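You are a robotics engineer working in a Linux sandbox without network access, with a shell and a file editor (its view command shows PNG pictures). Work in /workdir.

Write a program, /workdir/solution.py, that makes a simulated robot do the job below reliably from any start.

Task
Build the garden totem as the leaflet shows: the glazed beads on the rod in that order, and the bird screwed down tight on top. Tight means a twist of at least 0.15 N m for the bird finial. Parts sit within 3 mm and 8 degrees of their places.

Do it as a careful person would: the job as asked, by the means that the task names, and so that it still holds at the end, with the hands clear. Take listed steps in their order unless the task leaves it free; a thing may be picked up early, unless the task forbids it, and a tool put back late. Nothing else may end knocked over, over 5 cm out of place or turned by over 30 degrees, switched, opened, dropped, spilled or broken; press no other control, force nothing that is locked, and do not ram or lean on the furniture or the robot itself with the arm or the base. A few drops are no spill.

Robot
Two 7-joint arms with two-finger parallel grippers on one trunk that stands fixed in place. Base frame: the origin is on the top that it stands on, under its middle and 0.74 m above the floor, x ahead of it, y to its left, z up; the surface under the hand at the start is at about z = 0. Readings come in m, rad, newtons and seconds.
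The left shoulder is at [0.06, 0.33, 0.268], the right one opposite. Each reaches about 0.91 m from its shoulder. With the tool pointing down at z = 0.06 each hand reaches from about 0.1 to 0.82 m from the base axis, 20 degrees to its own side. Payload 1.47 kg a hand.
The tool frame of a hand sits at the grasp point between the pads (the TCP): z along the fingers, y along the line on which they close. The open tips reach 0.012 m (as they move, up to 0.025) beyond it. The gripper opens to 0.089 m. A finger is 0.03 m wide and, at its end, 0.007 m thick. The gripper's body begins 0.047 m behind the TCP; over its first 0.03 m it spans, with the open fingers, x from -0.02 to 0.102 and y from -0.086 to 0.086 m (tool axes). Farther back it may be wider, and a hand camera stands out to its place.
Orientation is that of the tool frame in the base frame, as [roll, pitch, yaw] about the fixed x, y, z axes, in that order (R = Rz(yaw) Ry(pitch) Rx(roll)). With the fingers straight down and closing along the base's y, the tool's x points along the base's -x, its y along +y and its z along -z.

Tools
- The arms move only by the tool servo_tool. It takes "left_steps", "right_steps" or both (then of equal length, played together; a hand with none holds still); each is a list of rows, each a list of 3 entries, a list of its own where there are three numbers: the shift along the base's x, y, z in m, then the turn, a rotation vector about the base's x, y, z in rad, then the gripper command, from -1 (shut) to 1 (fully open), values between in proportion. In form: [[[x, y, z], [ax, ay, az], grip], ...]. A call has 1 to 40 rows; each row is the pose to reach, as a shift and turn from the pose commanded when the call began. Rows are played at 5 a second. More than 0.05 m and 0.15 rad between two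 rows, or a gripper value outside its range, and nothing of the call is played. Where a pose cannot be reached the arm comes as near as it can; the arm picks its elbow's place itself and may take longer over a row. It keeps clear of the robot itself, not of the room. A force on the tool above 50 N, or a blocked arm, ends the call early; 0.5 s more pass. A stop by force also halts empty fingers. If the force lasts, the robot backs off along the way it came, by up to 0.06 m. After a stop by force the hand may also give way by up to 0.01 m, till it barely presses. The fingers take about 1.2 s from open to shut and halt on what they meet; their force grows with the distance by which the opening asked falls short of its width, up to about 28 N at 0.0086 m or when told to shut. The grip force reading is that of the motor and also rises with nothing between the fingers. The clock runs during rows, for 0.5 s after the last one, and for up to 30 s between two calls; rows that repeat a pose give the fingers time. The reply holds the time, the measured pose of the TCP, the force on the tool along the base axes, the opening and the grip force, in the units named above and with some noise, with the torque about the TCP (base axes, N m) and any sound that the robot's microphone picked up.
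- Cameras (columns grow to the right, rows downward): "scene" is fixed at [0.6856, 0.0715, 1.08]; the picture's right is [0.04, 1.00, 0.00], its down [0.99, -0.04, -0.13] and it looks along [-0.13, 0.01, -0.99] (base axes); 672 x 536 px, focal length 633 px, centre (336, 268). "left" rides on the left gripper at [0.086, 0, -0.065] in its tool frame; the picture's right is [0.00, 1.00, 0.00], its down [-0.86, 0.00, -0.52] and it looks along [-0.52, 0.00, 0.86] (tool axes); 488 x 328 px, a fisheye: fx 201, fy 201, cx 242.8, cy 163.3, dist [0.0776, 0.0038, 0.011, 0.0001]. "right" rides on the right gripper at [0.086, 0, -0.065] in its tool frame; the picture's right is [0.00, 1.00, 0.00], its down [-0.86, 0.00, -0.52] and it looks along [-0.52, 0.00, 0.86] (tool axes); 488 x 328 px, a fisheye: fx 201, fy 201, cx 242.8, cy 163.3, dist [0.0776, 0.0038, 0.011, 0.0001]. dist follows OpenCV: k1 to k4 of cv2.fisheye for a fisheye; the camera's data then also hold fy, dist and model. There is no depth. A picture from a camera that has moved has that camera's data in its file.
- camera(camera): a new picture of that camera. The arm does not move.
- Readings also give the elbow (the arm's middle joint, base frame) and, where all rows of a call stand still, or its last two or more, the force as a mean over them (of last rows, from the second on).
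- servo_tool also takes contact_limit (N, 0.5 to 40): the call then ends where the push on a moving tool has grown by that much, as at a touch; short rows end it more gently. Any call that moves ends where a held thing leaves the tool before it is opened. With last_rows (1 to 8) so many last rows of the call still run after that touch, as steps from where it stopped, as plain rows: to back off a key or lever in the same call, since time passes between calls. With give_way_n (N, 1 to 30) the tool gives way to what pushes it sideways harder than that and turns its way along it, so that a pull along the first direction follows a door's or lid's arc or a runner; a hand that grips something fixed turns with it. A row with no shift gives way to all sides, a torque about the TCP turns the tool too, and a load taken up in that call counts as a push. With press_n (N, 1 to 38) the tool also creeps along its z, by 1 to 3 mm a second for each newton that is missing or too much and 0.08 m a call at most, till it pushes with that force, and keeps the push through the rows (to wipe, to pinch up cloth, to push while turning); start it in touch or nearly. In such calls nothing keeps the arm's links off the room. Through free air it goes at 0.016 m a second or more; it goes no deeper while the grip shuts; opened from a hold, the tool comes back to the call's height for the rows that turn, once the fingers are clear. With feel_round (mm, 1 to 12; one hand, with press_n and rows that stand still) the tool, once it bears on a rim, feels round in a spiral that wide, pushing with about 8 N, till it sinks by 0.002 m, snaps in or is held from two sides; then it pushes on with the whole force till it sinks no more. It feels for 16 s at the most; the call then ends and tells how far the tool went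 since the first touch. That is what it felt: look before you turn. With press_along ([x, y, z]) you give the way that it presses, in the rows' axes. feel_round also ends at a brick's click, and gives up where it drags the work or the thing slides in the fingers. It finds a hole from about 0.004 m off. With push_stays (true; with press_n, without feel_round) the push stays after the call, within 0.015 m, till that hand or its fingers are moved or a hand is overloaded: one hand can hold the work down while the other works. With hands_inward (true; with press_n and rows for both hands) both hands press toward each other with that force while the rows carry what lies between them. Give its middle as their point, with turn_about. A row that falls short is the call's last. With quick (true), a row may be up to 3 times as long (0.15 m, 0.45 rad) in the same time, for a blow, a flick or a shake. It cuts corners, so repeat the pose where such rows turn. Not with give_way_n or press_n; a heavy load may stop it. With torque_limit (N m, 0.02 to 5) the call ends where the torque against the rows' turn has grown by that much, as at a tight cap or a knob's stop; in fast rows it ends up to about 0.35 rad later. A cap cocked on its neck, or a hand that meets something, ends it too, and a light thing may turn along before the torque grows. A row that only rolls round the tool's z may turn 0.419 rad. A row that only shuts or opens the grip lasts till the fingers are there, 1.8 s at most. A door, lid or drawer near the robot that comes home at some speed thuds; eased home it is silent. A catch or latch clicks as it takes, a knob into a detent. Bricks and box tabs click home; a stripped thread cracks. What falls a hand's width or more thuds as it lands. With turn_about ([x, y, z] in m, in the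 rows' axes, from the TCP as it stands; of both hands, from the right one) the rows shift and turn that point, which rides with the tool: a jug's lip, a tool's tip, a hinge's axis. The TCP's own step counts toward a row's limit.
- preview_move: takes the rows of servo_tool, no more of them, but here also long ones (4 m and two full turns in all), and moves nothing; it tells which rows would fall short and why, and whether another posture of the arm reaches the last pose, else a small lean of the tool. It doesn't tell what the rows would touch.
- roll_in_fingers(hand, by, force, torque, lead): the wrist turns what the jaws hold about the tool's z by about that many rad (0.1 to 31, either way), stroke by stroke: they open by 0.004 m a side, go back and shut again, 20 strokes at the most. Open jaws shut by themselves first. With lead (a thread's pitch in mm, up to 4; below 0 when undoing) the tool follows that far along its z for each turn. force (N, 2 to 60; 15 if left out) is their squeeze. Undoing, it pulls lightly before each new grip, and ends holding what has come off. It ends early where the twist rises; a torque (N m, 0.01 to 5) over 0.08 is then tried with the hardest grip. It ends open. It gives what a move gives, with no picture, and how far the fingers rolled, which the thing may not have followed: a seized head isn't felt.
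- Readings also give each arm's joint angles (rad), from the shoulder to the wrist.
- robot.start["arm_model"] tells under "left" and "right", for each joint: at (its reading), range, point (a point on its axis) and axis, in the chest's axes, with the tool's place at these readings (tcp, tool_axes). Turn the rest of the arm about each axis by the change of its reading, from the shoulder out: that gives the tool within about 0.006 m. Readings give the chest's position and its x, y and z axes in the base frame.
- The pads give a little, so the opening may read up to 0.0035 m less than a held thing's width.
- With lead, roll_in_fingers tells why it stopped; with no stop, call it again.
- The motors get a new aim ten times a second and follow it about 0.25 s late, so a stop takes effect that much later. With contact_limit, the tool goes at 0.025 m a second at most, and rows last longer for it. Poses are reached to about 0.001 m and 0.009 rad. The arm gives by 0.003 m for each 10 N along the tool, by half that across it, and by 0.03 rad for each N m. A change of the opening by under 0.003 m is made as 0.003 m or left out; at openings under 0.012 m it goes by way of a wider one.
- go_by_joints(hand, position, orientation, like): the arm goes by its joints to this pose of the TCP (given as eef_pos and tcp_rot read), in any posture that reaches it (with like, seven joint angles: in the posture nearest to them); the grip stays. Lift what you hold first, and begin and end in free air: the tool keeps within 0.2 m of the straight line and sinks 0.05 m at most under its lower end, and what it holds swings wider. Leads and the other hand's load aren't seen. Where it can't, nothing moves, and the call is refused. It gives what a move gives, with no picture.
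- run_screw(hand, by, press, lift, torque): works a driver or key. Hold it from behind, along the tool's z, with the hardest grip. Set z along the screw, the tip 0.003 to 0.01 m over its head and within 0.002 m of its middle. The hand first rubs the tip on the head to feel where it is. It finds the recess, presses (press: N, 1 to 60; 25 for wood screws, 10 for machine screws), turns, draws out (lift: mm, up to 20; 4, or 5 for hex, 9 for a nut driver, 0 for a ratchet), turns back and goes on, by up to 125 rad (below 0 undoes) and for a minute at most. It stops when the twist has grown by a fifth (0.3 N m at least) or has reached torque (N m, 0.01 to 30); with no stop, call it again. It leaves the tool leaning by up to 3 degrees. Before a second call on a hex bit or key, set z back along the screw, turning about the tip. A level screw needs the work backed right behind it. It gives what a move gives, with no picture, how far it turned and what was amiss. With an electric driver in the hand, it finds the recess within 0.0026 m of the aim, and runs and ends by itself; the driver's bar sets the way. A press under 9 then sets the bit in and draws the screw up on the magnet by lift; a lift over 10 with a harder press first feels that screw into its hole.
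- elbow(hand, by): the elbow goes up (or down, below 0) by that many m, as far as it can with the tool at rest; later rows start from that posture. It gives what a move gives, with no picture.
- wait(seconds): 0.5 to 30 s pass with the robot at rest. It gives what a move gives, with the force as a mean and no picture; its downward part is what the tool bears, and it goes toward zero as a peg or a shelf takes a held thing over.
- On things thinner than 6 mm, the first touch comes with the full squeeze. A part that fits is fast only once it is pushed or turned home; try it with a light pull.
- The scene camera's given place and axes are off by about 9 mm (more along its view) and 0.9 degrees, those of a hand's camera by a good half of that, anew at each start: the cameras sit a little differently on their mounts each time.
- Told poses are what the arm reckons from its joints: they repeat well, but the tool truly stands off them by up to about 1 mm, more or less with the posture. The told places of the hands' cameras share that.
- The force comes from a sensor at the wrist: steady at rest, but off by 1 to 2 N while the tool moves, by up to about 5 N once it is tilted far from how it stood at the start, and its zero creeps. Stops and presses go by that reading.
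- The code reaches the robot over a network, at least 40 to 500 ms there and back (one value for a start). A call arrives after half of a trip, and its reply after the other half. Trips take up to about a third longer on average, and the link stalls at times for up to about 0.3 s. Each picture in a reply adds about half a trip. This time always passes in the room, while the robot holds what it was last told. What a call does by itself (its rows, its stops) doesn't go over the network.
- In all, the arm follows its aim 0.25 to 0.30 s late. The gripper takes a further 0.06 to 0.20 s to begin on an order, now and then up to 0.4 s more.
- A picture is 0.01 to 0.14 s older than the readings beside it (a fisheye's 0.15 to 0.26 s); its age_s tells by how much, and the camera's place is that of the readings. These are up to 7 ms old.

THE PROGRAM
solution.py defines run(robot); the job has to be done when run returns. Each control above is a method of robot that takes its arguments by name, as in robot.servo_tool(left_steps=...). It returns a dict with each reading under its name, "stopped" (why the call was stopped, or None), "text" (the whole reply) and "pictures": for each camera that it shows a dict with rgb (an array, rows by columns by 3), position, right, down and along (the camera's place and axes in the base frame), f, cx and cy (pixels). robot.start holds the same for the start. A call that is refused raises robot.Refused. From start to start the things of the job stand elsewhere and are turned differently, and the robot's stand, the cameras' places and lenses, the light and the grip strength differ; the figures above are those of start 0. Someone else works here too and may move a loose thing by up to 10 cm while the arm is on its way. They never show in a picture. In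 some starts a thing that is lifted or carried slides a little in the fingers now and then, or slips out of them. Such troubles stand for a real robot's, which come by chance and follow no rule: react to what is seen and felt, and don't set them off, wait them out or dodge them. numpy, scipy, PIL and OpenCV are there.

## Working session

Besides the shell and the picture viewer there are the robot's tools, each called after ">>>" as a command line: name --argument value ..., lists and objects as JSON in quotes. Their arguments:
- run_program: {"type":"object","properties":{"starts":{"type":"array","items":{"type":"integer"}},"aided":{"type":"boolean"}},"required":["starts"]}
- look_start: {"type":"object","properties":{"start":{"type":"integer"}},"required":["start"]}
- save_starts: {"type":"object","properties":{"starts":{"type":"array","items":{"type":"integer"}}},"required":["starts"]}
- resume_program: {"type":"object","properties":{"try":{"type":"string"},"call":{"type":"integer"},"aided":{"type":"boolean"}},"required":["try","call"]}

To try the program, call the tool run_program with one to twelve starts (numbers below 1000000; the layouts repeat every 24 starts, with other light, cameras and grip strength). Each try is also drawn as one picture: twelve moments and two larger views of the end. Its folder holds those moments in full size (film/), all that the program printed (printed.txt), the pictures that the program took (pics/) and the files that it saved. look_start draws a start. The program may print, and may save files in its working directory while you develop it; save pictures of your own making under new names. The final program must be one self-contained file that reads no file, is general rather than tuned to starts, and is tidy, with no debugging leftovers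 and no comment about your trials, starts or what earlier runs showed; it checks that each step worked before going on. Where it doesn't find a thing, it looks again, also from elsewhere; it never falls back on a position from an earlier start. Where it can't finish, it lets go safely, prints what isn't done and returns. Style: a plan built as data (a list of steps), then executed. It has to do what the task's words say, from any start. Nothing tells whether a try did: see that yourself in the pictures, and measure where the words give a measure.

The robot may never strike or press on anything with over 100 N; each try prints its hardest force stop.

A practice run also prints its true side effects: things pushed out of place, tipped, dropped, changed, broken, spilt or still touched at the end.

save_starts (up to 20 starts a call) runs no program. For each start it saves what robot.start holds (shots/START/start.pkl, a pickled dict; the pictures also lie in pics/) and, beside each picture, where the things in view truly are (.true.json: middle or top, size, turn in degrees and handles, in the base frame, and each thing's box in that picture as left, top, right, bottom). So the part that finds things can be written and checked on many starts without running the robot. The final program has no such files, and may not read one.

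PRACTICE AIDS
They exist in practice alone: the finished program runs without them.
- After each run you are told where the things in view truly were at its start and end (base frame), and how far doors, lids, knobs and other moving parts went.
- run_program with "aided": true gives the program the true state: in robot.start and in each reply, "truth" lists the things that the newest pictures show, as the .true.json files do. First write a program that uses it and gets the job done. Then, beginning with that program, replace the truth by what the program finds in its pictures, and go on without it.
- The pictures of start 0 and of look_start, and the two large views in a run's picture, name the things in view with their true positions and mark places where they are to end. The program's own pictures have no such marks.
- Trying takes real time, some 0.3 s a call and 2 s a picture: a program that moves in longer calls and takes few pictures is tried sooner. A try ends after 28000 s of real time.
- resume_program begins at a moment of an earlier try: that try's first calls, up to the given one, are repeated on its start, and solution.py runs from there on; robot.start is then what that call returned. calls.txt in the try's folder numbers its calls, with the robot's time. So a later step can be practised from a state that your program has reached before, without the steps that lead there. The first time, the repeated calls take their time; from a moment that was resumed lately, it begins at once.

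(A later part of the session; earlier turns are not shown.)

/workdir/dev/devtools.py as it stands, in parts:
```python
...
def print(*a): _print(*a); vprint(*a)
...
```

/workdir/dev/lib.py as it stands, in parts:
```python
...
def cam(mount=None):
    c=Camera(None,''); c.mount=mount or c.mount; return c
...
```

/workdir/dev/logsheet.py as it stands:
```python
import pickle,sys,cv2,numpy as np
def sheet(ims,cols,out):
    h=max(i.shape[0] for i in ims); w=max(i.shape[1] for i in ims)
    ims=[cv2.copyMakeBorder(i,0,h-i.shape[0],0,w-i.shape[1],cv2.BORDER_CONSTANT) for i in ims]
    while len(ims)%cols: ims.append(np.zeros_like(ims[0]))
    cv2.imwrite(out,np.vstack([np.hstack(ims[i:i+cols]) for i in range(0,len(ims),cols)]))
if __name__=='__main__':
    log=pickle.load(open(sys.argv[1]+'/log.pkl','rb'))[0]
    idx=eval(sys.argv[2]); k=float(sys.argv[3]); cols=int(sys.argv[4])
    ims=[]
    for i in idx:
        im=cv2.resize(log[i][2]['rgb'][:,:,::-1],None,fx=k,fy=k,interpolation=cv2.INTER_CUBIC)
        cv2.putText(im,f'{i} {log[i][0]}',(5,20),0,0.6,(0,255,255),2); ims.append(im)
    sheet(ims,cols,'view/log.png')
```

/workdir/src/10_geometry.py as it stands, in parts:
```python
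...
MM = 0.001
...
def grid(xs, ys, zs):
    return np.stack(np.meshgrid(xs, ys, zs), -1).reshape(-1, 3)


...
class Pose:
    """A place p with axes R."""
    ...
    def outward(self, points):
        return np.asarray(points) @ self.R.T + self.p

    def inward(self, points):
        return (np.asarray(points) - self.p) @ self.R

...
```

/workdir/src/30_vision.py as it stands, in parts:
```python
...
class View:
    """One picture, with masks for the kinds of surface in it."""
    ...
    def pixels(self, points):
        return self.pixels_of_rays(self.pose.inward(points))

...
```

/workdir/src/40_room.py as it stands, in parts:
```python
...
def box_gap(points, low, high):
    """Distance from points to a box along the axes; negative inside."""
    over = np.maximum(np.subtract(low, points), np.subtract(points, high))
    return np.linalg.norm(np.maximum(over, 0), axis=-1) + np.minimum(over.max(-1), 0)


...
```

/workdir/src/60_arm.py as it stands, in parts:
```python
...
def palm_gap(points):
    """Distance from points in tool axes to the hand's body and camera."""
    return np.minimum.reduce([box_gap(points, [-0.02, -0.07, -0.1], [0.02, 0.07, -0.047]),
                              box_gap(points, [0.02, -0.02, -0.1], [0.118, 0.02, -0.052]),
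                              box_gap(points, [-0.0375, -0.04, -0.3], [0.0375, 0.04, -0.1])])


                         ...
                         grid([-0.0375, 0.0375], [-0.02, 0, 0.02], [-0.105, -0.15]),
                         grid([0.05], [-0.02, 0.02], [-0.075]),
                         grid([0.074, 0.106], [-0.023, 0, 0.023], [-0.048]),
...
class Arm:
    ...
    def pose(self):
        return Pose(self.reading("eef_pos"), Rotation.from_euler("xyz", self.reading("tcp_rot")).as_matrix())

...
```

```bash
cd /workdir && awk '/>> set_on_rod/{c++} c==1' runs/014_start1/log.txt | cut -c1-260 | head -34
```

```text
>> set_on_rod set_on_rod drum
   [115] go_by l t=208.9 p=[0.4347, 0.0635, 0.2922] F=[0.1, 0.6, -1.4] T=[-0.06, 0.01, 0.0] gap=0.056 g=27.4 [ 0.39 -0.24  0.01  2.24  0.64  1.    1.66] dq=0.01 
   [116] servo l t=210.2 p=[0.4348, 0.0636, 0.2917] F=[0.2, 0.7, -1.6] T=[-0.08, 0.01, 0.0] gap=0.056 g=27.4   
   [117] pic 29 left set_on_rod drum
## foot True q 0.76 err [0.3 0.  0. ] [0.435, -0.01, 0.12]
## load drum left change [0.3 0.1 0.3] [-0.1 -0.4  0. ] q 0.74 err old [-0.2 -0.2  0.7] new [-0.2 -0.5  1. ] tilt old 0.0 fit 0.5 true 0
   [118] servo l t=214.9 p=[0.4356, -0.0071, 0.265] F=[0.2, 0.8, -1.7] T=[-0.11, 0.03, 0.0] gap=0.056 g=27.2   
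   [119] servo l t=216.4 p=[0.4356, -0.0064, 0.262] F=[0.0, 0.8, -1.7] T=[-0.11, -0.01, 0.02] gap=0.056 g=27.1   
   [120] servo l t=217.8 p=[0.4352, -0.0072, 0.2614] F=[0.0, 0.7, -1.6] T=[-0.1, 0.0, 0.01] gap=0.056 g=27.3   
   [121] servo l t=220.6 p=[0.435, -0.0072, 0.2455] F=[0.1, 0.5, -1.6] T=[-0.08, 0.02, 0.01] gap=0.056 g=27.5   
>> lower lower drum
   [122] servo l t=226.6 p=[0.436, -0.0067, 0.1299] F=[-0.9, 2.2, 1.0] T=[-0.27, -0.08, 0.02] gap=0.056 g=27.3   stopped in row 14 (left hand): the force on the tool changed by as much as was asked; the commanded pose now lies on the row's line, as far along a
   [123] servo l t=228.1 p=[0.4354, -0.0064, 0.1331] F=[-0.3, 0.8, -1.8] T=[-0.12, -0.04, 0.03] gap=0.056 g=27.2   
   [124] servo l t=229.6 p=[0.4358, -0.0068, 0.1295] F=[0.0, 1.3, -0.5] T=[-0.17, 0.0, 0.02] gap=0.056 g=27.4   stopped in row 2 (left hand): the force on the tool changed by as much as was asked; the commanded pose now lies on the row's line, as far along as 
   [125] servo l t=231.1 p=[0.4355, -0.0067, 0.1322] F=[0.0, 0.6, -2.1] T=[-0.13, 0.0, 0.02] gap=0.056 g=27.2   
   [126] servo l t=232.5 p=[0.4358, -0.0057, 0.1276] F=[-1.2, 4.2, -1.5] T=[-0.5, -0.1, 0.04] gap=0.056 g=27.5   stopped in row 2 (left hand): the force on the tool changed by as much as was asked; the commanded pose now lies on the row's line, as far along as
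   [127] servo l t=234.0 p=[0.4352, -0.007, 0.1321] F=[-0.2, 0.9, -1.7] T=[-0.12, -0.02, 0.03] gap=0.056 g=27.6   
   [128] servo l t=235.4 p=[0.4362, -0.0065, 0.1292] F=[-1.2, 3.3, 1.4] T=[-0.4, -0.11, 0.01] gap=0.056 g=26.7   stopped in row 2 (left hand): the force on the tool changed by as much as was asked; the commanded pose now lies on the row's line, as far along as
   [129] servo l t=236.9 p=[0.4357, -0.0067, 0.1318] F=[0.1, 0.7, -1.9] T=[-0.12, 0.0, 0.03] gap=0.056 g=27.9   
Trouble in the step 'put the drum bead on the rod': the drum sticks on the rod
   [130] servo l t=239.9 p=[0.435, 0.0641, 0.2922] F=[0.2, 0.9, -1.5] T=[-0.12, 0.03, -0.01] gap=0.056 g=27.2   
   [131] servo l t=241.1 p=[0.4349, 0.064, 0.2922] F=[0.3, 0.9, -1.5] T=[-0.12, 0.04, -0.01] gap=0.056 g=26.7   
   [132] pic 30 left 
## load drum left change [ 0.3  0.1 -0. ] [0.4 0.3 0. ] q 0.73 err old [-0.1 -0.1  1.5] new [-0.1 -0.5  1.5] tilt old 0.0 fit 0.5 true 1
>> put_down put_down drum
   [133] go_by l t=244.3 p=[0.4277, -0.0195, 0.3474] F=[0.3, 0.3, -2.0] T=[-0.02, 0.03, 0.0] gap=0.056 g=27.1 [ 0.55 -0.02  0.24  1.76 -0.09  1.26  0.6 ] dq=0.03 
   [134] go_by l t=247.8 p=[0.4234, -0.1696, 0.116] F=[0.9, -0.1, -2.4] T=[0.03, 0.01, 0.02] gap=0.056 g=26.5 [ 0.72  0.52  0.41  1.82 -1.05  0.83 -1.35] dq=0.01 
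   [135] servo l t=251.5 p=[0.4242, -0.1692, 0.0525] F=[1.0, 0.0, -2.5] T=[0.03, 0.03, 0.01] gap=0.056 g=26.7   
   [136] servo l t=253.4 p=[0.4231, -0.1705, 0.0424] F=[0.8, 1.0, -0.5] T=[0.01, 0.05, 0.02] gap=0.056 g=27.4   stopped in row 6 (left hand): the force on the tool changed by as much as was asked; the commanded pose now lies on the row's line, as far along as 
   [137] servo l t=255.3 p=[0.4231, -0.1705, 0.0423] F=[1.0, 0.1, -1.1] T=[0.02, 0.05, 0.01] gap=0.0696 g=0.0   
   [138] servo l t=257.2 p=[0.4239, -0.1695, 0.1154] F=[1.0, 0.1, -1.3] T=[0.02, 0.01, 0.01] gap=0.0696 g=0.0   
>> locate locate drum
   [139] go_by l t=259.6 p=[0.2978, 0.0419, 0.3324] F=[-0.1, -0.3, -0.3] T=[0.08, -0.03, 0.01] gap=0.0696 g=0.1 [ 1.12 -0.09  0.04  1.87 -0.42  1.75 -0.86] dq=0.20 
   [140] go_by l t=262.6 p=[0.351, 0.4666, 0.2787] F=[-2.2, -0.1, 1.2] T=[0.01, -0.37, -0.04] gap=0.0696 g=0.1 [ 1.28  0.47 -1.72  1.96  0.01  1.78 -0.91] dq=0.02 
```

```bash
cd /workdir && cat > /tmp/d.py <<'E'
exec(open('/workdir/dev/lib.py').read())
for run in ['006_start1','014_start1','014_start5','014_start3']:
    try: log,T,calls,S=pickle.load(open(f'/workdir/runs/{run}/log.pkl','rb'))
    except Exception as e: print(run,e); continue
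    foot=np.array(T['foot']['centre'][:2]+[.228]); prev=None
    for n,name,k,r in calls:
        if name!='servo_tool': continue
        h='left' if 'left_steps' in k else 'right'
        F=np.array(r[h+'_contact_force']); M=np.array(r[h+'_ft_torque'])
        if k.get('contact_limit') in(5,10) and (prev is None or n-prev>4):
            P=Pose(r[h+'_eef_pos'],Rotation.from_euler('xyz',r[h+'_tcp_rot']).as_matrix())
            print(run,n,h[0],'lean %.0f'%np.degrees(np.arcsin(-P.R[2,0])),'z %.3f'%P.p[2],'rodtop in tool',(P.inward(foot)*1e3).round(),'STOP' if r['stopped'] else '',(F-F0)@P.R,(M-M0)@P.R)
        if k.get('contact_limit') in(5,10): prev=n
        F0,M0=F,M
E
python3 /tmp/d.py; ls runs | head -40
```

```text
006_start1 21 l lean 33 z 0.195 rodtop in tool [-20.  -0. -27.]  [0.12 0.27 0.04] [ 0.03 -0.04  0.  ]
006_start1 52 r lean 33 z 0.205 rodtop in tool [-12.   0. -19.]  [0.17 0.12 0.13] [ 0.01 -0.03 -0.01]
014_start1 122 l lean 33 z 0.130 rodtop in tool [-56.  -1. -80.] STOP [ 0.01 -0.99 -3.11] [-0.09 -0.19  0.05]
014_start1 166 r lean 33 z 0.130 rodtop in tool [-55.   0. -81.] STOP [-0.15 -0.41 -1.93] [-0.05 -0.1   0.02]
014_start1 209 l lean 33 z 0.130 rodtop in tool [-56.   1. -81.] STOP [-0.67  2.41 -1.94] [ 0.15 -0.15 -0.07]
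014_start1 251 r lean 33 z 0.240 rodtop in tool [ 3.  1. 12.] STOP [-0.47  0.87  0.19] [-0.03 -0.01  0.01]
014_start5 144 r lean 33 z 0.129 rodtop in tool [-57.   1. -81.] STOP [-1.33 -0.45 -1.64] [ 0.   -0.14 -0.02]
014_start5 195 l lean 33 z 0.130 rodtop in tool [-56.   1. -80.] STOP [ 0.07  2.7  -1.72] [ 0.06 -0.23 -0.04]
014_start5 233 l lean 38 z 0.079 rodtop in tool [ -96.   -3. -115.]  [-3.61  0.56 -2.  ] [-0.    0.02  0.09]
014_start3 145 l lean 33 z 0.129 rodtop in tool [-59.   0. -80.] STOP [ 0.23 -0.8  -1.94] [-0.03 -0.14  0.06]
014_start3 185 l lean 40 z 0.073 rodtop in tool [-103.   -2. -116.]  [-6.19  2.99 -3.94] [ 0.04 -0.21 -0.07]
014_start3 213 l lean 40 z 0.111 rodtop in tool [-79.  -0. -86.] STOP [-0.96 -0.3  -1.02] [ 0.04  0.02 -0.03]
014_start3 279 l lean 51 z 0.239 rodtop in tool [ 5. -3. 12.] STOP [-0.34  0.34 -0.72] [0.02 0.   0.01]
014_start3 313 l lean 33 z 0.130 rodtop in tool [-56.  -1. -80.]  [-1.93  0.56 -3.75] [-0.02 -0.04  0.02]
014_start3 343 l lean 46 z 0.164 rodtop in tool [-50.  -2. -40.]  [-4.15  1.27 -2.35] [-0.03 -0.    0.05]
014_start3 370 l lean -2 z 0.250 rodtop in tool [-17.  -1.  21.] STOP [ 0.1   0.3  -0.11] [ 0.05 -0.02  0.01]
014_start3 410 l lean 33 z 0.185 rodtop in tool [-25.   0. -35.]  [-2.7  -2.63 -4.67] [-0.01 -0.02  0.01]
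014_start3 452 l lean -13 z 0.221 rodtop in tool [ 0.  0. -7.]  [ 2.2   1.94 -5.89] [0.01 0.08 0.02]
003_start1
004_start1
005_start1
005_start23
005_start7
006_start1
007_start1
008_start1
009_start1
010_start1
011_start0
011_start13
011_start14
011_start18
011_start20
011_start26
011_start3
011_start8
012_start18
012_start20
012_start8
013_start48
013_start53
013_start55
013_start56
013_start61
013_start66
013_start68
013_start74
014_start1
014_start3
014_start5
```

```bash
cd /workdir && grep -n "pic .*hand_over" runs/014_start3/log.txt; ls runs/014_start1/film; python3 - <<'E'
exec(open('/workdir/dev/lib.py').read())
log=pickle.load(open('/workdir/runs/014_start3/log.pkl','rb'))[0]
idx=[i for i,e in enumerate(log) if e[0].startswith('hand_over')]
sheet([cv2.resize(log[i][2]['rgb'][:,:,::-1],None,fx=1.4,fy=1.4) for i in idx[:4]],2,'view/log.png')
E
```

```text
623:   [476] pic 91 right hand_over bird
625:   [478] pic 92 left hand_over bird
634:   [484] pic 93 right hand_over bird
636:   [486] pic 94 left hand_over bird
00_0s.png
01_19s.png
02_49s.png
03_78s.png
04_100s.png
05_129s.png
06_175s.png
07_221s.png
08_278s.png
09_349s.png
10_456s.png
11_560s.png
```

View /workdir/view/log.png

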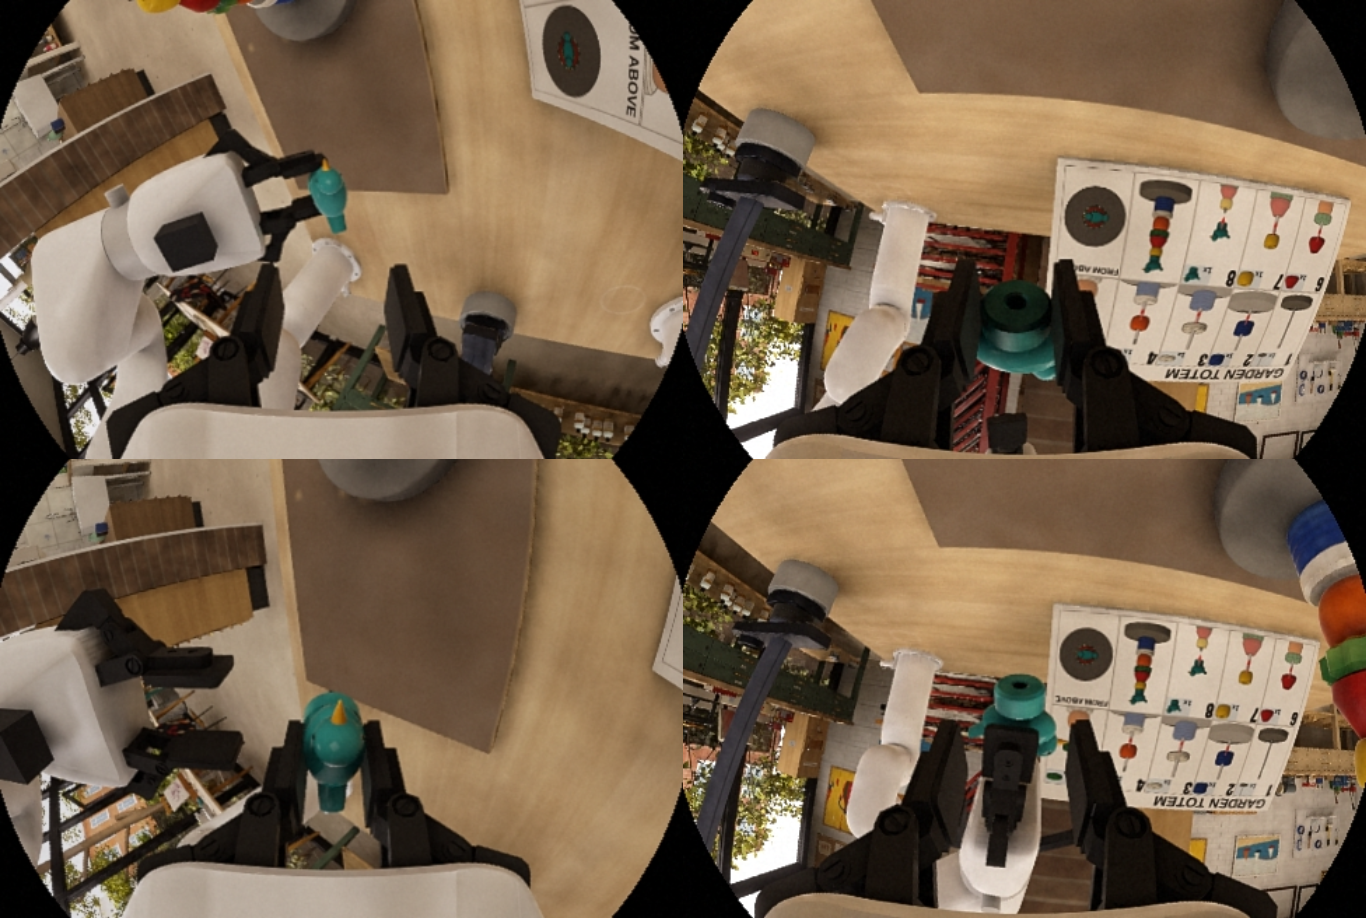

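View /workdir/runs/014_start3/film.png

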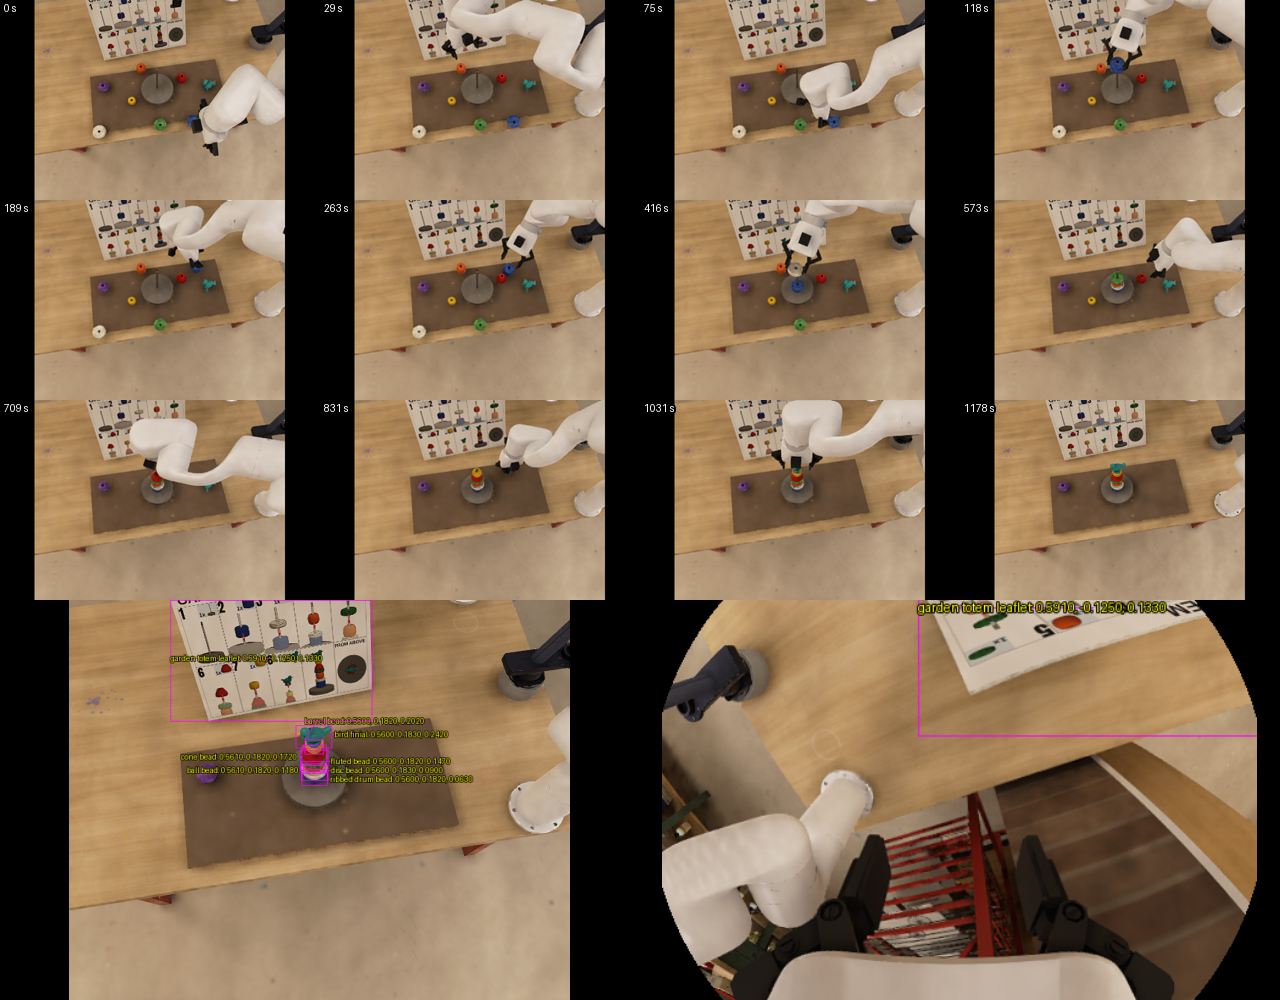

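```bash
cd /workdir && cat > /tmp/d.py <<'E'
exec(open('/workdir/dev/lib.py').read())
log=pickle.load(open('/workdir/runs/014_start3/log.pkl','rb'))[0]
ims=[]
def box(lo,hi):
    c=grid(*zip(lo,hi)); L=[]
    for a in c:
        for b in c:
            if (a!=b).sum()==1 and (a<=b).all(): L.append(a+np.linspace(0,1,12)[:,None]*(b-a))
    return L
for i in (91,93):
    e=log[i]; v=View(e[2],cam()); r=e[3]; P=Pose(r['left_eef_pos'],Rotation.from_euler('xyz',r['left_tcp_rot']).as_matrix())
    print(P.inward(v.pose.p))
    k=4; im=cv2.resize(v.rgb[80:250,0:240,::-1],None,fx=k,fy=k,interpolation=cv2.INTER_CUBIC); im=(255*(im/255.)**.6).astype(np.uint8)
    for (lo,hi),col in zip(eval(sys.argv[1]),[(0,0,255),(0,255,0),(255,0,0)]):
        for l in box(np.array(lo)*MM,np.array(hi)*MM): cv2.polylines(im,[((v.pixels(P.outward(l))-[0,80]+.5)*k).astype(np.int32)],False,col,1)
    ims.append(im)
sheet(ims,1,'view/log.png')
E
python3 /tmp/d.py "[([-54,-15,-112],[-34,15,-82])]"
```

```text
[-0.22  0.07 -0.01]
[-0.12  0.07  0.07]
```

View /workdir/view/log.png

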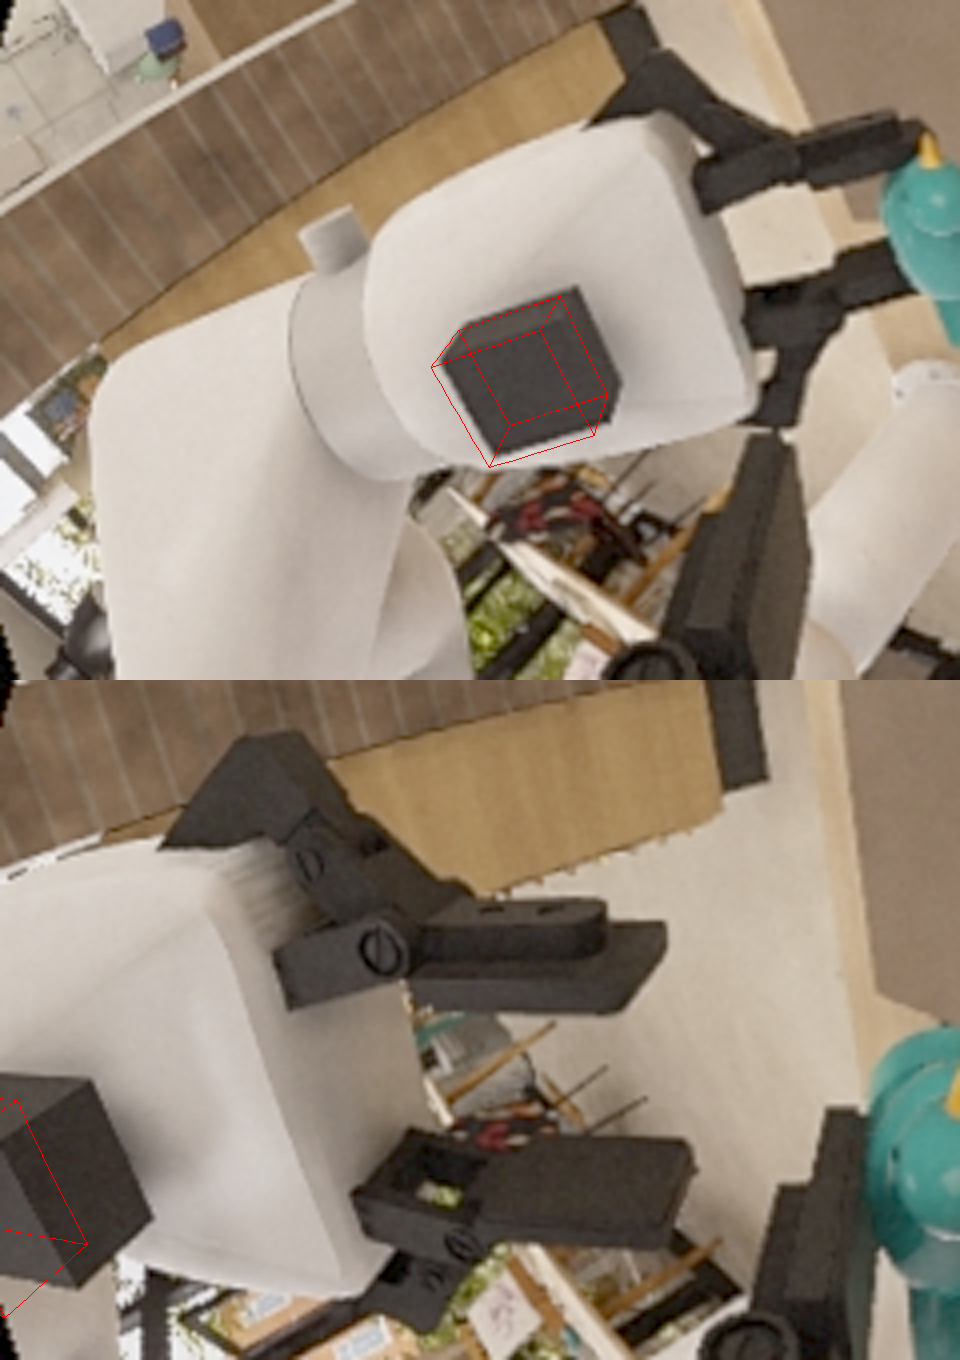

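```bash
cd /workdir && cat > /tmp/e.py <<'E'
exec(open('/workdir/dev/lib.py').read())
from scipy.optimize import least_squares
log=pickle.load(open('/workdir/runs/014_start3/log.pkl','rb'))[0]
V={}
for i in (91,93):
    e=log[i]; r=e[3]; V[i]=View(e[2],cam()),Pose(r['left_eef_pos'],Rotation.from_euler('xyz',r['left_tcp_rot']).as_matrix())
def px(i,p): v,P=V[i]; return (v.pixels(P.outward(np.array(p)*MM))-[0,80]+.5)*4+[0,680*(i==93)]
def res(x):
    xo,zf,zb,w,xb,du,dv=x
    return np.concatenate([px(*a)+[du,dv]-b for a,b in [((91,[xo,w,zb]),(497,457)),((91,[xo,w,zf]),(607,425)),((91,[xo,-w,zb]),(443,357)),((91,[xb,-w,zf]),(578,287)),((91,[xb,w,zf]),(622,385)),
      ((93,[xb,-w,zf]),(92,1080)),((93,[xb,w,zf]),(152,1218)),((93,[xo,w,zf]),(78,1287))]]+[[du*.3,dv*.3]])
r=least_squares(res,[-54,-82,-112,15,-34,0,0]); print(r.x,r.fun)
E
python3 /tmp/e.py; grep -n "##\|>> \(put\|hand\|tigh\|stea\)\|Trouble" runs/014_start3/log.txt | cut -c1-175 | sed -n '68,135p' | grep -v "## foot\|## locate\|## gap"
```

```text
[ -38.5   -78.35 -112.19  -15.44  -17.78   -8.22   21.53] [ 0.55  0.47  2.89 -2.49  0.19  1.65 -0.09  1.27 -0.35  0.37 -0.42 -3.08 -0.05  1.08 -1.98 -1.21 -2.47  6.46]
462:## grasp cone left (6, np.float64(-0.5235987755982988)) cost 3.2 prefit q 0.76 [0.4 1.3 0.2]
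469:## load cone left change [ 4.6 -0.4 -7.5] [ 0.3 10.4 -0. ] q 0.52 err old [-0.  -1.1  2.1] new [-0.1  3.5 -5.4] tilt old 0.3 fit 10.6 true 0
476:## load cone left change [ 2.1 -0.4 -3.5] [ 2.3 17.7 -0.8] q 0.47 err old [ 0.3  4.6 -4.4] new [ 0.3  6.7 -7.9] tilt old 0.1 fit 17.7 true 10
489:Trouble in the step 'put the cone bead on the rod': the cone sticks on the rod
493:## load cone left change [ 18.9  -3.6 -15.9] [-3.2  6.4  0.3] q 0.38 err old [-0.2  8.  -9.3] new [ -0.3  21.2 -30.3] tilt old 17.7 fit 23.9 true 25
494:>> put_down put_down cone
513:## grasp cone left (11, np.float64(0.5759586531581288)) cost 3.3 prefit q 0.85 [-0.5  0.2 -0.3]
520:## load cone left change [0.  0.6 0.4] [-0.2  2.6  0. ] q 0.70 err old [0.4 0.2 0.5] new [0.4 0.2 1. ] tilt old 0.1 fit 2.6 true 0
527:## load cone left change [ 0.6  0.3 -0.2] [-0.3  2.6 -0. ] q 0.73 err old [ 0.2 -0.4  1.2] new [ 0.2 -1.   1. ] tilt old 0.1 fit 2.6 true 0
540:## on_rod cone 1 ('q 0.78', array([-0.4, -0.6,  1.1]), 'true', array([ 0.6, -0.9, -0.5]))
556:## grasp barrel left (5, np.float64(-0.2617993877991494)) cost 0.9 prefit q 0.92 [ 0.3  0.9 -0.3]
563:## load barrel left change [ 0.4 -0.4 -0.8] [ 0.3 -5.  -0.2] q 0.61 err old [-0.3 -0.4  2.2] new [-0.2 -0.   1.4] tilt old 0.1 fit 4.9 true 0
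570:## load barrel left change [-0.2 -0.1 -0. ] [-1.5  2.5  0. ] q 0.63 err old [ 0.8 -0.2  0.9] new [ 0.7 -0.4  0.9] tilt old 0.1 fit 3.0 true 5
577:## load barrel left change [ 0.2 -0.4 -0. ] [-0.6  2.4 -0.1] q 0.64 err old [-0.2 -0.2  1.1] new [-0.1 -0.1  1. ] tilt old 0.2 fit 2.4 true 5
585:## load barrel left change [ 0.2 -0.5 -0. ] [-2.7  7.3  0.2] q 0.62 err old [0.  0.4 1.2] new [0.1 0.5 1.2] tilt old 0.3 fit 8.1 true 5
596:## on_rod barrel 1 ('q 0.96', array([1.2, 1. , 3. ]), 'true', array([-1.2, -1.9,  0. ]))
610:## grasp bird left (np.float64(4.71238898038469), 0.0) cost 0.2 prefit q 0.90 [-0.2  1.1 -0.7]
617:## load bird left change [-1.  -6.3  6.9] [-13.3  -3.5 -11.8] q 0.47 err old [-0.1 -0.7  2.6] new [-5.   3.  -4.6] tilt old 96.9 fit 84.0 true 96
618:>> hand_over hand_over bird
626:## load bird left change [-4.9  4.5 -3.5] [10.4 -3.9 13.8] q 0.32 err old [-0.3 -7.6  1.2] new [-3.7 -0.9  1.6] tilt old 33.6 fit 42.9 true 46
627:## grasp bird right 3.141592653589793 cost 0.0 prefit q 0.32 [0. 0. 0.]
637:## load bird right change [ 4.2 -0.3 -0.1] [ 1.6  7.2 -1.9] q 0.57 err old [-4.1 -1.1  2.2] new [ 0.1 -1.6  1.8] tilt old 42.9 fit 45.2 true 46
641:>> put_down put_down bird
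663:## grasp bird left 0 cost 0.0 prefit q 0.75 [-0.2  0.4  0.4]
670:## load bird left change [ 1.3 -0.3 -1.4] [ 0.4 -0.1 -0. ] q 0.39 err old [ 0.  -0.7  1.7] new [0.3 0.6 0.3] tilt old 1.2 fit 1.2 true 0
678:## load bird left change [2.1 0.3 0.6] [-0.8  3.1 -2.1] q 0.43 err old [-0.  -1.5 -0. ] new [-0.3 -3.6  0.5] tilt old 0.1 fit 3.2 true 1
685:## load bird left change [-1.4  0.6  0.2] [-1.  -2.8 -2.2] q 0.44 err old [-0.2 -3.7  1. ] new [ 0.8 -2.5  1.2] tilt old 0.1 fit 3.1 true 4
692:## load bird left change [ 0.2 -0.3  0.6] [0.7 0.9 2. ] q 0.44 err old [ 0.6 -1.9  0.5] new [ 0.3 -2.1  1.1] tilt old 0.2 fit 1.3 true 2
700:## load bird left change [ 0.2  0.7 -0.7] [-1.7  0.1 -4.3] q 0.42 err old [-0.3 -1.7  1.9] new [ 0.3 -2.1  1.3] tilt old 0.5 fit 1.6 true 2
711:## on_rod bird 1 ('q 0.85', array([1.2, 2.1, 8.9]), 'true', array([ 0.2, -2.2, -8.1]))
716:>> tighten tighten 
792:>> steady_foot steady_foot 
810:Trouble in the step 'screw the bird down tight': the right hand was stopped on its way out
825:## on_rod bird 2 ('q 0.80', array([-0.1,  1.5,  1.5]), 'true', array([ 0.2, -3.3, -0.1]))
831:>> tighten tighten 
835:>> steady_foot steady_foot 
862:## on_rod bird 2 ('q 0.83', array([-0.9,  0.7,  1.5]), 'true', array([ 1.6, -2.1, -0.1]))
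```

```bash
cd /workdir && python3 - <<'E'
p='/workdir/src/60_arm.py'; s=open(p).read()
s=s.replace('''    """Distance from points in tool axes to the hand's body and camera."""''','''    """Distance from points in tool axes to the hand's body, its camera and the block on its back."""''')
s=s.replace('''                              box_gap(points, [-0.0375, -0.04, -0.3], [0.0375, 0.04, -0.1])])''','''                              box_gap(points, [-0.056, -0.017, -0.113], [0.0, 0.017, -0.077]),
                              box_gap(points, [-0.0375, -0.04, -0.3], [0.0375, 0.04, -0.1])])''')
s=s.replace('''                         grid([0.05], [-0.02, 0.02], [-0.075]),''','''                         grid([0.0], [-0.055, 0.055], [-0.145]),
                         grid([-0.056], [-0.017, 0.017], [-0.077, -0.113]),
                         grid([0.05], [-0.02, 0.02], [-0.075]),''')
open(p,'w').write(s)
E
grep -B1 "## load" runs/014_start3/log.txt | grep pic | awk '{print $3}' | tr '\n' ' '; cat > /tmp/d.py <<'E'
exec(open('/workdir/dev/lib.py').read())
log=pickle.load(open('/workdir/runs/014_start3/log.pkl','rb'))[0]
ims=[]
for i in eval(sys.argv[1]):
    im=cv2.resize(log[i][2]['rgb'][80:290,130:360,::-1],None,fx=1.45,fy=1.45,interpolation=cv2.INTER_CUBIC); cv2.putText(im,f'{i} {log[i][0]}',(5,20),0,0.6,(0,255,255),2); ims.append(im)
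sheet(ims,4,'view/log.png')
E
```

```text
17 19 20 21 22 23 24 26 30 32 36 42 44 48 50 51 52 53 58 64 70 72 76 82 84 85 90 92 94 98 100 101 102 
```

```bash
cd /workdir && python3 /tmp/d.py "[17,19,30,32,42,44,48,58,64,70,72,76,82,84,90,98]"
```

```text
(no output)
```

View /workdir/view/log.png

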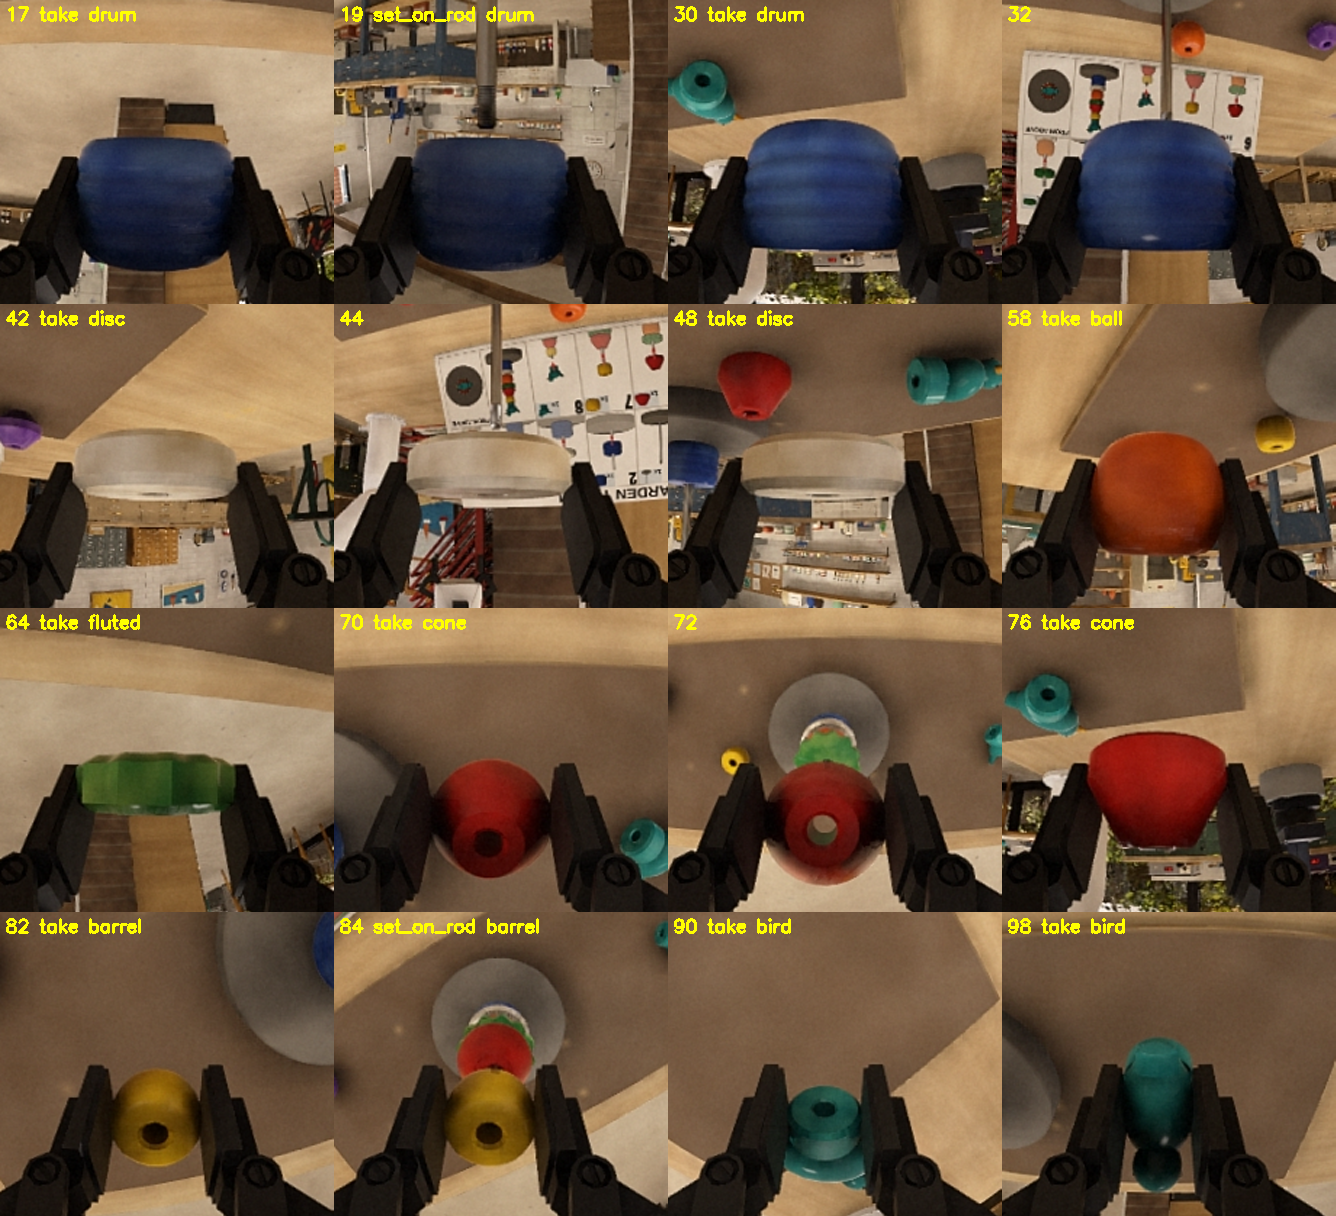

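```bash
cd /workdir && sed -n '566,596p;676,711p' runs/014_start3/log.txt | sed 's/T=\[[^]]*\]//; s/: the force on.*//; s/servo //' | cut -c1-150 | grep -v "pic "
```

```text
   [433] go_by l t=707.7 p=[0.5518, 0.169, 0.293] F=[-0.7, -1.3, 0.3]  gap=0.036 g=27.7 [-0.83  0.48  1.25  1.62 -0.1   1.4  -1.68] dq=0.02 
   [434] l t=708.9 p=[0.5523, 0.1693, 0.2932] F=[-0.7, -1.2, 0.5]  gap=0.036 g=27.6   
## foot True q 0.74 err [-0.2 -1.9  0. ] [0.56, 0.185, 0.12]
## load barrel left change [-0.2 -0.1 -0. ] [-1.5  2.5  0. ] q 0.63 err old [ 0.8 -0.2  0.9] new [ 0.7 -0.4  0.9] tilt old 0.1 fit 3.0 true 5
   [436] l t=711.6 p=[0.5594, 0.183, 0.2663] F=[-0.8, -1.2, 0.6]  gap=0.036 g=28.0   
   [437] l t=712.9 p=[0.5597, 0.183, 0.2633] F=[-1.0, -1.4, 0.7]  gap=0.036 g=28.3   
   [438] l t=714.7 p=[0.5601, 0.1839, 0.2571] F=[0.2, 0.3, -0.3]  gap=0.036 g=28.2   stopped in row 6 (left hand)
   [439] l t=716.0 p=[0.5584, 0.1813, 0.2665] F=[-0.8, -1.3, 0.6]  gap=0.036 g=27.5   
   [440] l t=717.2 p=[0.5585, 0.1814, 0.2664] F=[-0.8, -1.3, 0.5]  gap=0.036 g=28.2   
## load barrel left change [ 0.2 -0.4 -0. ] [-0.6  2.4 -0.1] q 0.64 err old [-0.2 -0.2  1.1] new [-0.1 -0.1  1. ] tilt old 0.2 fit 2.4 true 5
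   [442] l t=718.8 p=[0.5618, 0.1827, 0.2664] F=[-0.8, -1.3, 0.4]  gap=0.036 g=27.9   
   [443] l t=720.1 p=[0.5627, 0.1827, 0.2637] F=[-0.9, -1.2, 0.6]  gap=0.036 g=28.0   
   [444] l t=721.5 p=[0.5618, 0.1827, 0.2638] F=[-1.0, -1.3, 0.5]  gap=0.036 g=27.8   
   [445] l t=723.2 p=[0.5619, 0.1829, 0.2583] F=[-1.5, -0.6, 0.9]  gap=0.036 g=27.7   stopped in row 5 (left hand)
   [446] l t=724.5 p=[0.5617, 0.182, 0.2668] F=[-0.9, -1.1, 0.2]  gap=0.036 g=28.1   
   [447] l t=725.6 p=[0.5616, 0.182, 0.2666] F=[-0.9, -1.0, 0.2]  gap=0.036 g=27.2   
## load barrel left change [ 0.2 -0.5 -0. ] [-2.7  7.3  0.2] q 0.62 err old [0.  0.4 1.2] new [0.1 0.5 1.2] tilt old 0.3 fit 8.1 true 5
   [449] l t=727.5 p=[0.5603, 0.1823, 0.2665] F=[-0.5, -1.0, 0.6]  gap=0.036 g=28.0   
   [450] l t=728.8 p=[0.56, 0.1821, 0.2632] F=[-0.6, -0.8, 0.6]  gap=0.036 g=27.5   
   [451] l t=731.6 p=[0.5602, 0.1822, 0.2468] F=[-0.7, -1.2, 0.8]  gap=0.036 g=27.5   
>> lower lower barrel
   [452] l t=733.9 p=[0.5603, 0.1821, 0.2209] F=[-2.6, -1.1, 7.1]  gap=0.036 g=27.8   
   [453] l t=736.0 p=[0.5602, 0.1822, 0.2209] F=[-0.6, -0.8, 1.2]  gap=0.0488 g=0.0   
   [454] l t=738.0 p=[0.5716, 0.1963, 0.2956] F=[-0.5, -1.0, 0.9]  gap=0.0488 g=0.0   
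   [455] l t=739.1 p=[0.5715, 0.1964, 0.2954] F=[-0.6, -1.0, 1.0]  gap=0.0488 g=0.0   
>> confirm confirm barrel
## on_rod barrel 1 ('q 0.96', array([1.2, 1. , 3. ]), 'true', array([-1.2, -1.9,  0. ]))
## foot True q 0.66 err [-0.8 -3.2  0. ] [0.56, 0.185, 0.12]
## load bird left change [2.1 0.3 0.6] [-0.8  3.1 -2.1] q 0.43 err old [-0.  -1.5 -0. ] new [-0.3 -3.6  0.5] tilt old 0.1 fit 3.2 true 1
   [517] l t=845.6 p=[0.5603, 0.1869, 0.2793] F=[0.0, -0.5, -0.2]  gap=0.0276 g=27.6   
   [518] l t=846.9 p=[0.56, 0.1858, 0.2763] F=[-0.4, -0.6, 0.0]  gap=0.0276 g=27.9   
   [519] l t=848.8 p=[0.5603, 0.1867, 0.271] F=[-0.2, 0.2, 0.4]  gap=0.0276 g=27.5   stopped in row 6 (left hand)
   [520] l t=850.1 p=[0.5597, 0.1845, 0.2794] F=[-0.2, -0.7, -0.1]  gap=0.0276 g=27.7   
   [521] l t=851.2 p=[0.5597, 0.1845, 0.2795] F=[-0.4, -0.7, 0.0]  gap=0.0276 g=27.8   
## load bird left change [-1.4  0.6  0.2] [-1.  -2.8 -2.2] q 0.44 err old [-0.2 -3.7  1. ] new [ 0.8 -2.5  1.2] tilt old 0.1 fit 3.1 true 4
   [523] l t=852.9 p=[0.5609, 0.1843, 0.2795] F=[-0.3, -0.6, -0.3]  gap=0.0276 g=27.7   
   [524] l t=854.2 p=[0.5612, 0.1839, 0.276] F=[-0.2, -0.5, -0.1]  gap=0.0276 g=27.9   
   [525] l t=856.0 p=[0.5614, 0.1841, 0.2725] F=[-0.3, -0.4, 1.0]  gap=0.0276 g=27.8   stopped in row 5 (left hand)
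   [526] l t=857.3 p=[0.561, 0.1843, 0.279] F=[-0.1, -0.3, -0.2]  gap=0.0276 g=27.9   
   [527] l t=858.4 p=[0.5609, 0.1843, 0.2789] F=[-0.1, -0.3, -0.2]  gap=0.0276 g=27.7   
## load bird left change [ 0.2 -0.3  0.6] [0.7 0.9 2. ] q 0.44 err old [ 0.6 -1.9  0.5] new [ 0.3 -2.1  1.1] tilt old 0.2 fit 1.3 true 2
   [529] l t=860.1 p=[0.5607, 0.1861, 0.2787] F=[-0.1, -0.5, 0.0]  gap=0.0276 g=27.5   
   [530] l t=861.4 p=[0.5597, 0.1869, 0.2758] F=[-0.2, -0.5, -0.1]  gap=0.0276 g=28.1   
   [531] l t=862.7 p=[0.5608, 0.1868, 0.2757] F=[-0.1, -0.4, -0.1]  gap=0.0276 g=27.9   
   [532] l t=864.5 p=[0.5607, 0.1868, 0.2703] F=[-0.3, -0.7, 0.1]  gap=0.0276 g=27.7   stopped in row 5 (left hand)
   [533] l t=865.9 p=[0.5607, 0.1868, 0.2787] F=[-0.4, -0.3, -0.1]  gap=0.0276 g=27.9   
   [534] l t=867.0 p=[0.5606, 0.1868, 0.2787] F=[-0.4, -0.5, 0.0]  gap=0.0276 g=27.5   
## load bird left change [ 0.2  0.7 -0.7] [-1.7  0.1 -4.3] q 0.42 err old [-0.3 -1.7  1.9] new [ 0.3 -2.1  1.3] tilt old 0.5 fit 1.6 true 2
   [536] l t=868.7 p=[0.5567, 0.1873, 0.2791] F=[-0.3, -0.4, -0.1]  gap=0.0276 g=27.6   
   [537] l t=870.0 p=[0.5567, 0.1862, 0.2762] F=[-0.3, -0.3, -0.1]  gap=0.0276 g=27.7   
   [538] l t=871.4 p=[0.5569, 0.1872, 0.2761] F=[-0.5, -0.3, -0.1]  gap=0.0276 g=28.1   
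   [539] l t=873.4 p=[0.5581, 0.1869, 0.2684] F=[-0.3, -0.4, 1.3]  gap=0.0276 g=28.0   stopped in row 7 (left hand)
   [540] l t=881.4 p=[0.5588, 0.1815, 0.2684] F=[3.6, 2.0, 2.8]  gap=0.0276 g=27.6   
   [541] l t=883.7 p=[0.5589, 0.1814, 0.2684] F=[0.0, -0.3, 0.6]  gap=0.04 g=0.0   
   [542] l t=885.4 p=[0.557, 0.1773, 0.342] F=[0.0, -0.4, 0.8]  gap=0.04 g=0.0   
   [543] l t=886.6 p=[0.557, 0.1773, 0.3418] F=[0.0, -0.4, 0.8]  gap=0.04 g=0.0   
>> confirm confirm bird
## on_rod bird 1 ('q 0.85', array([1.2, 2.1, 8.9]), 'true', array([ 0.2, -2.2, -8.1]))
```

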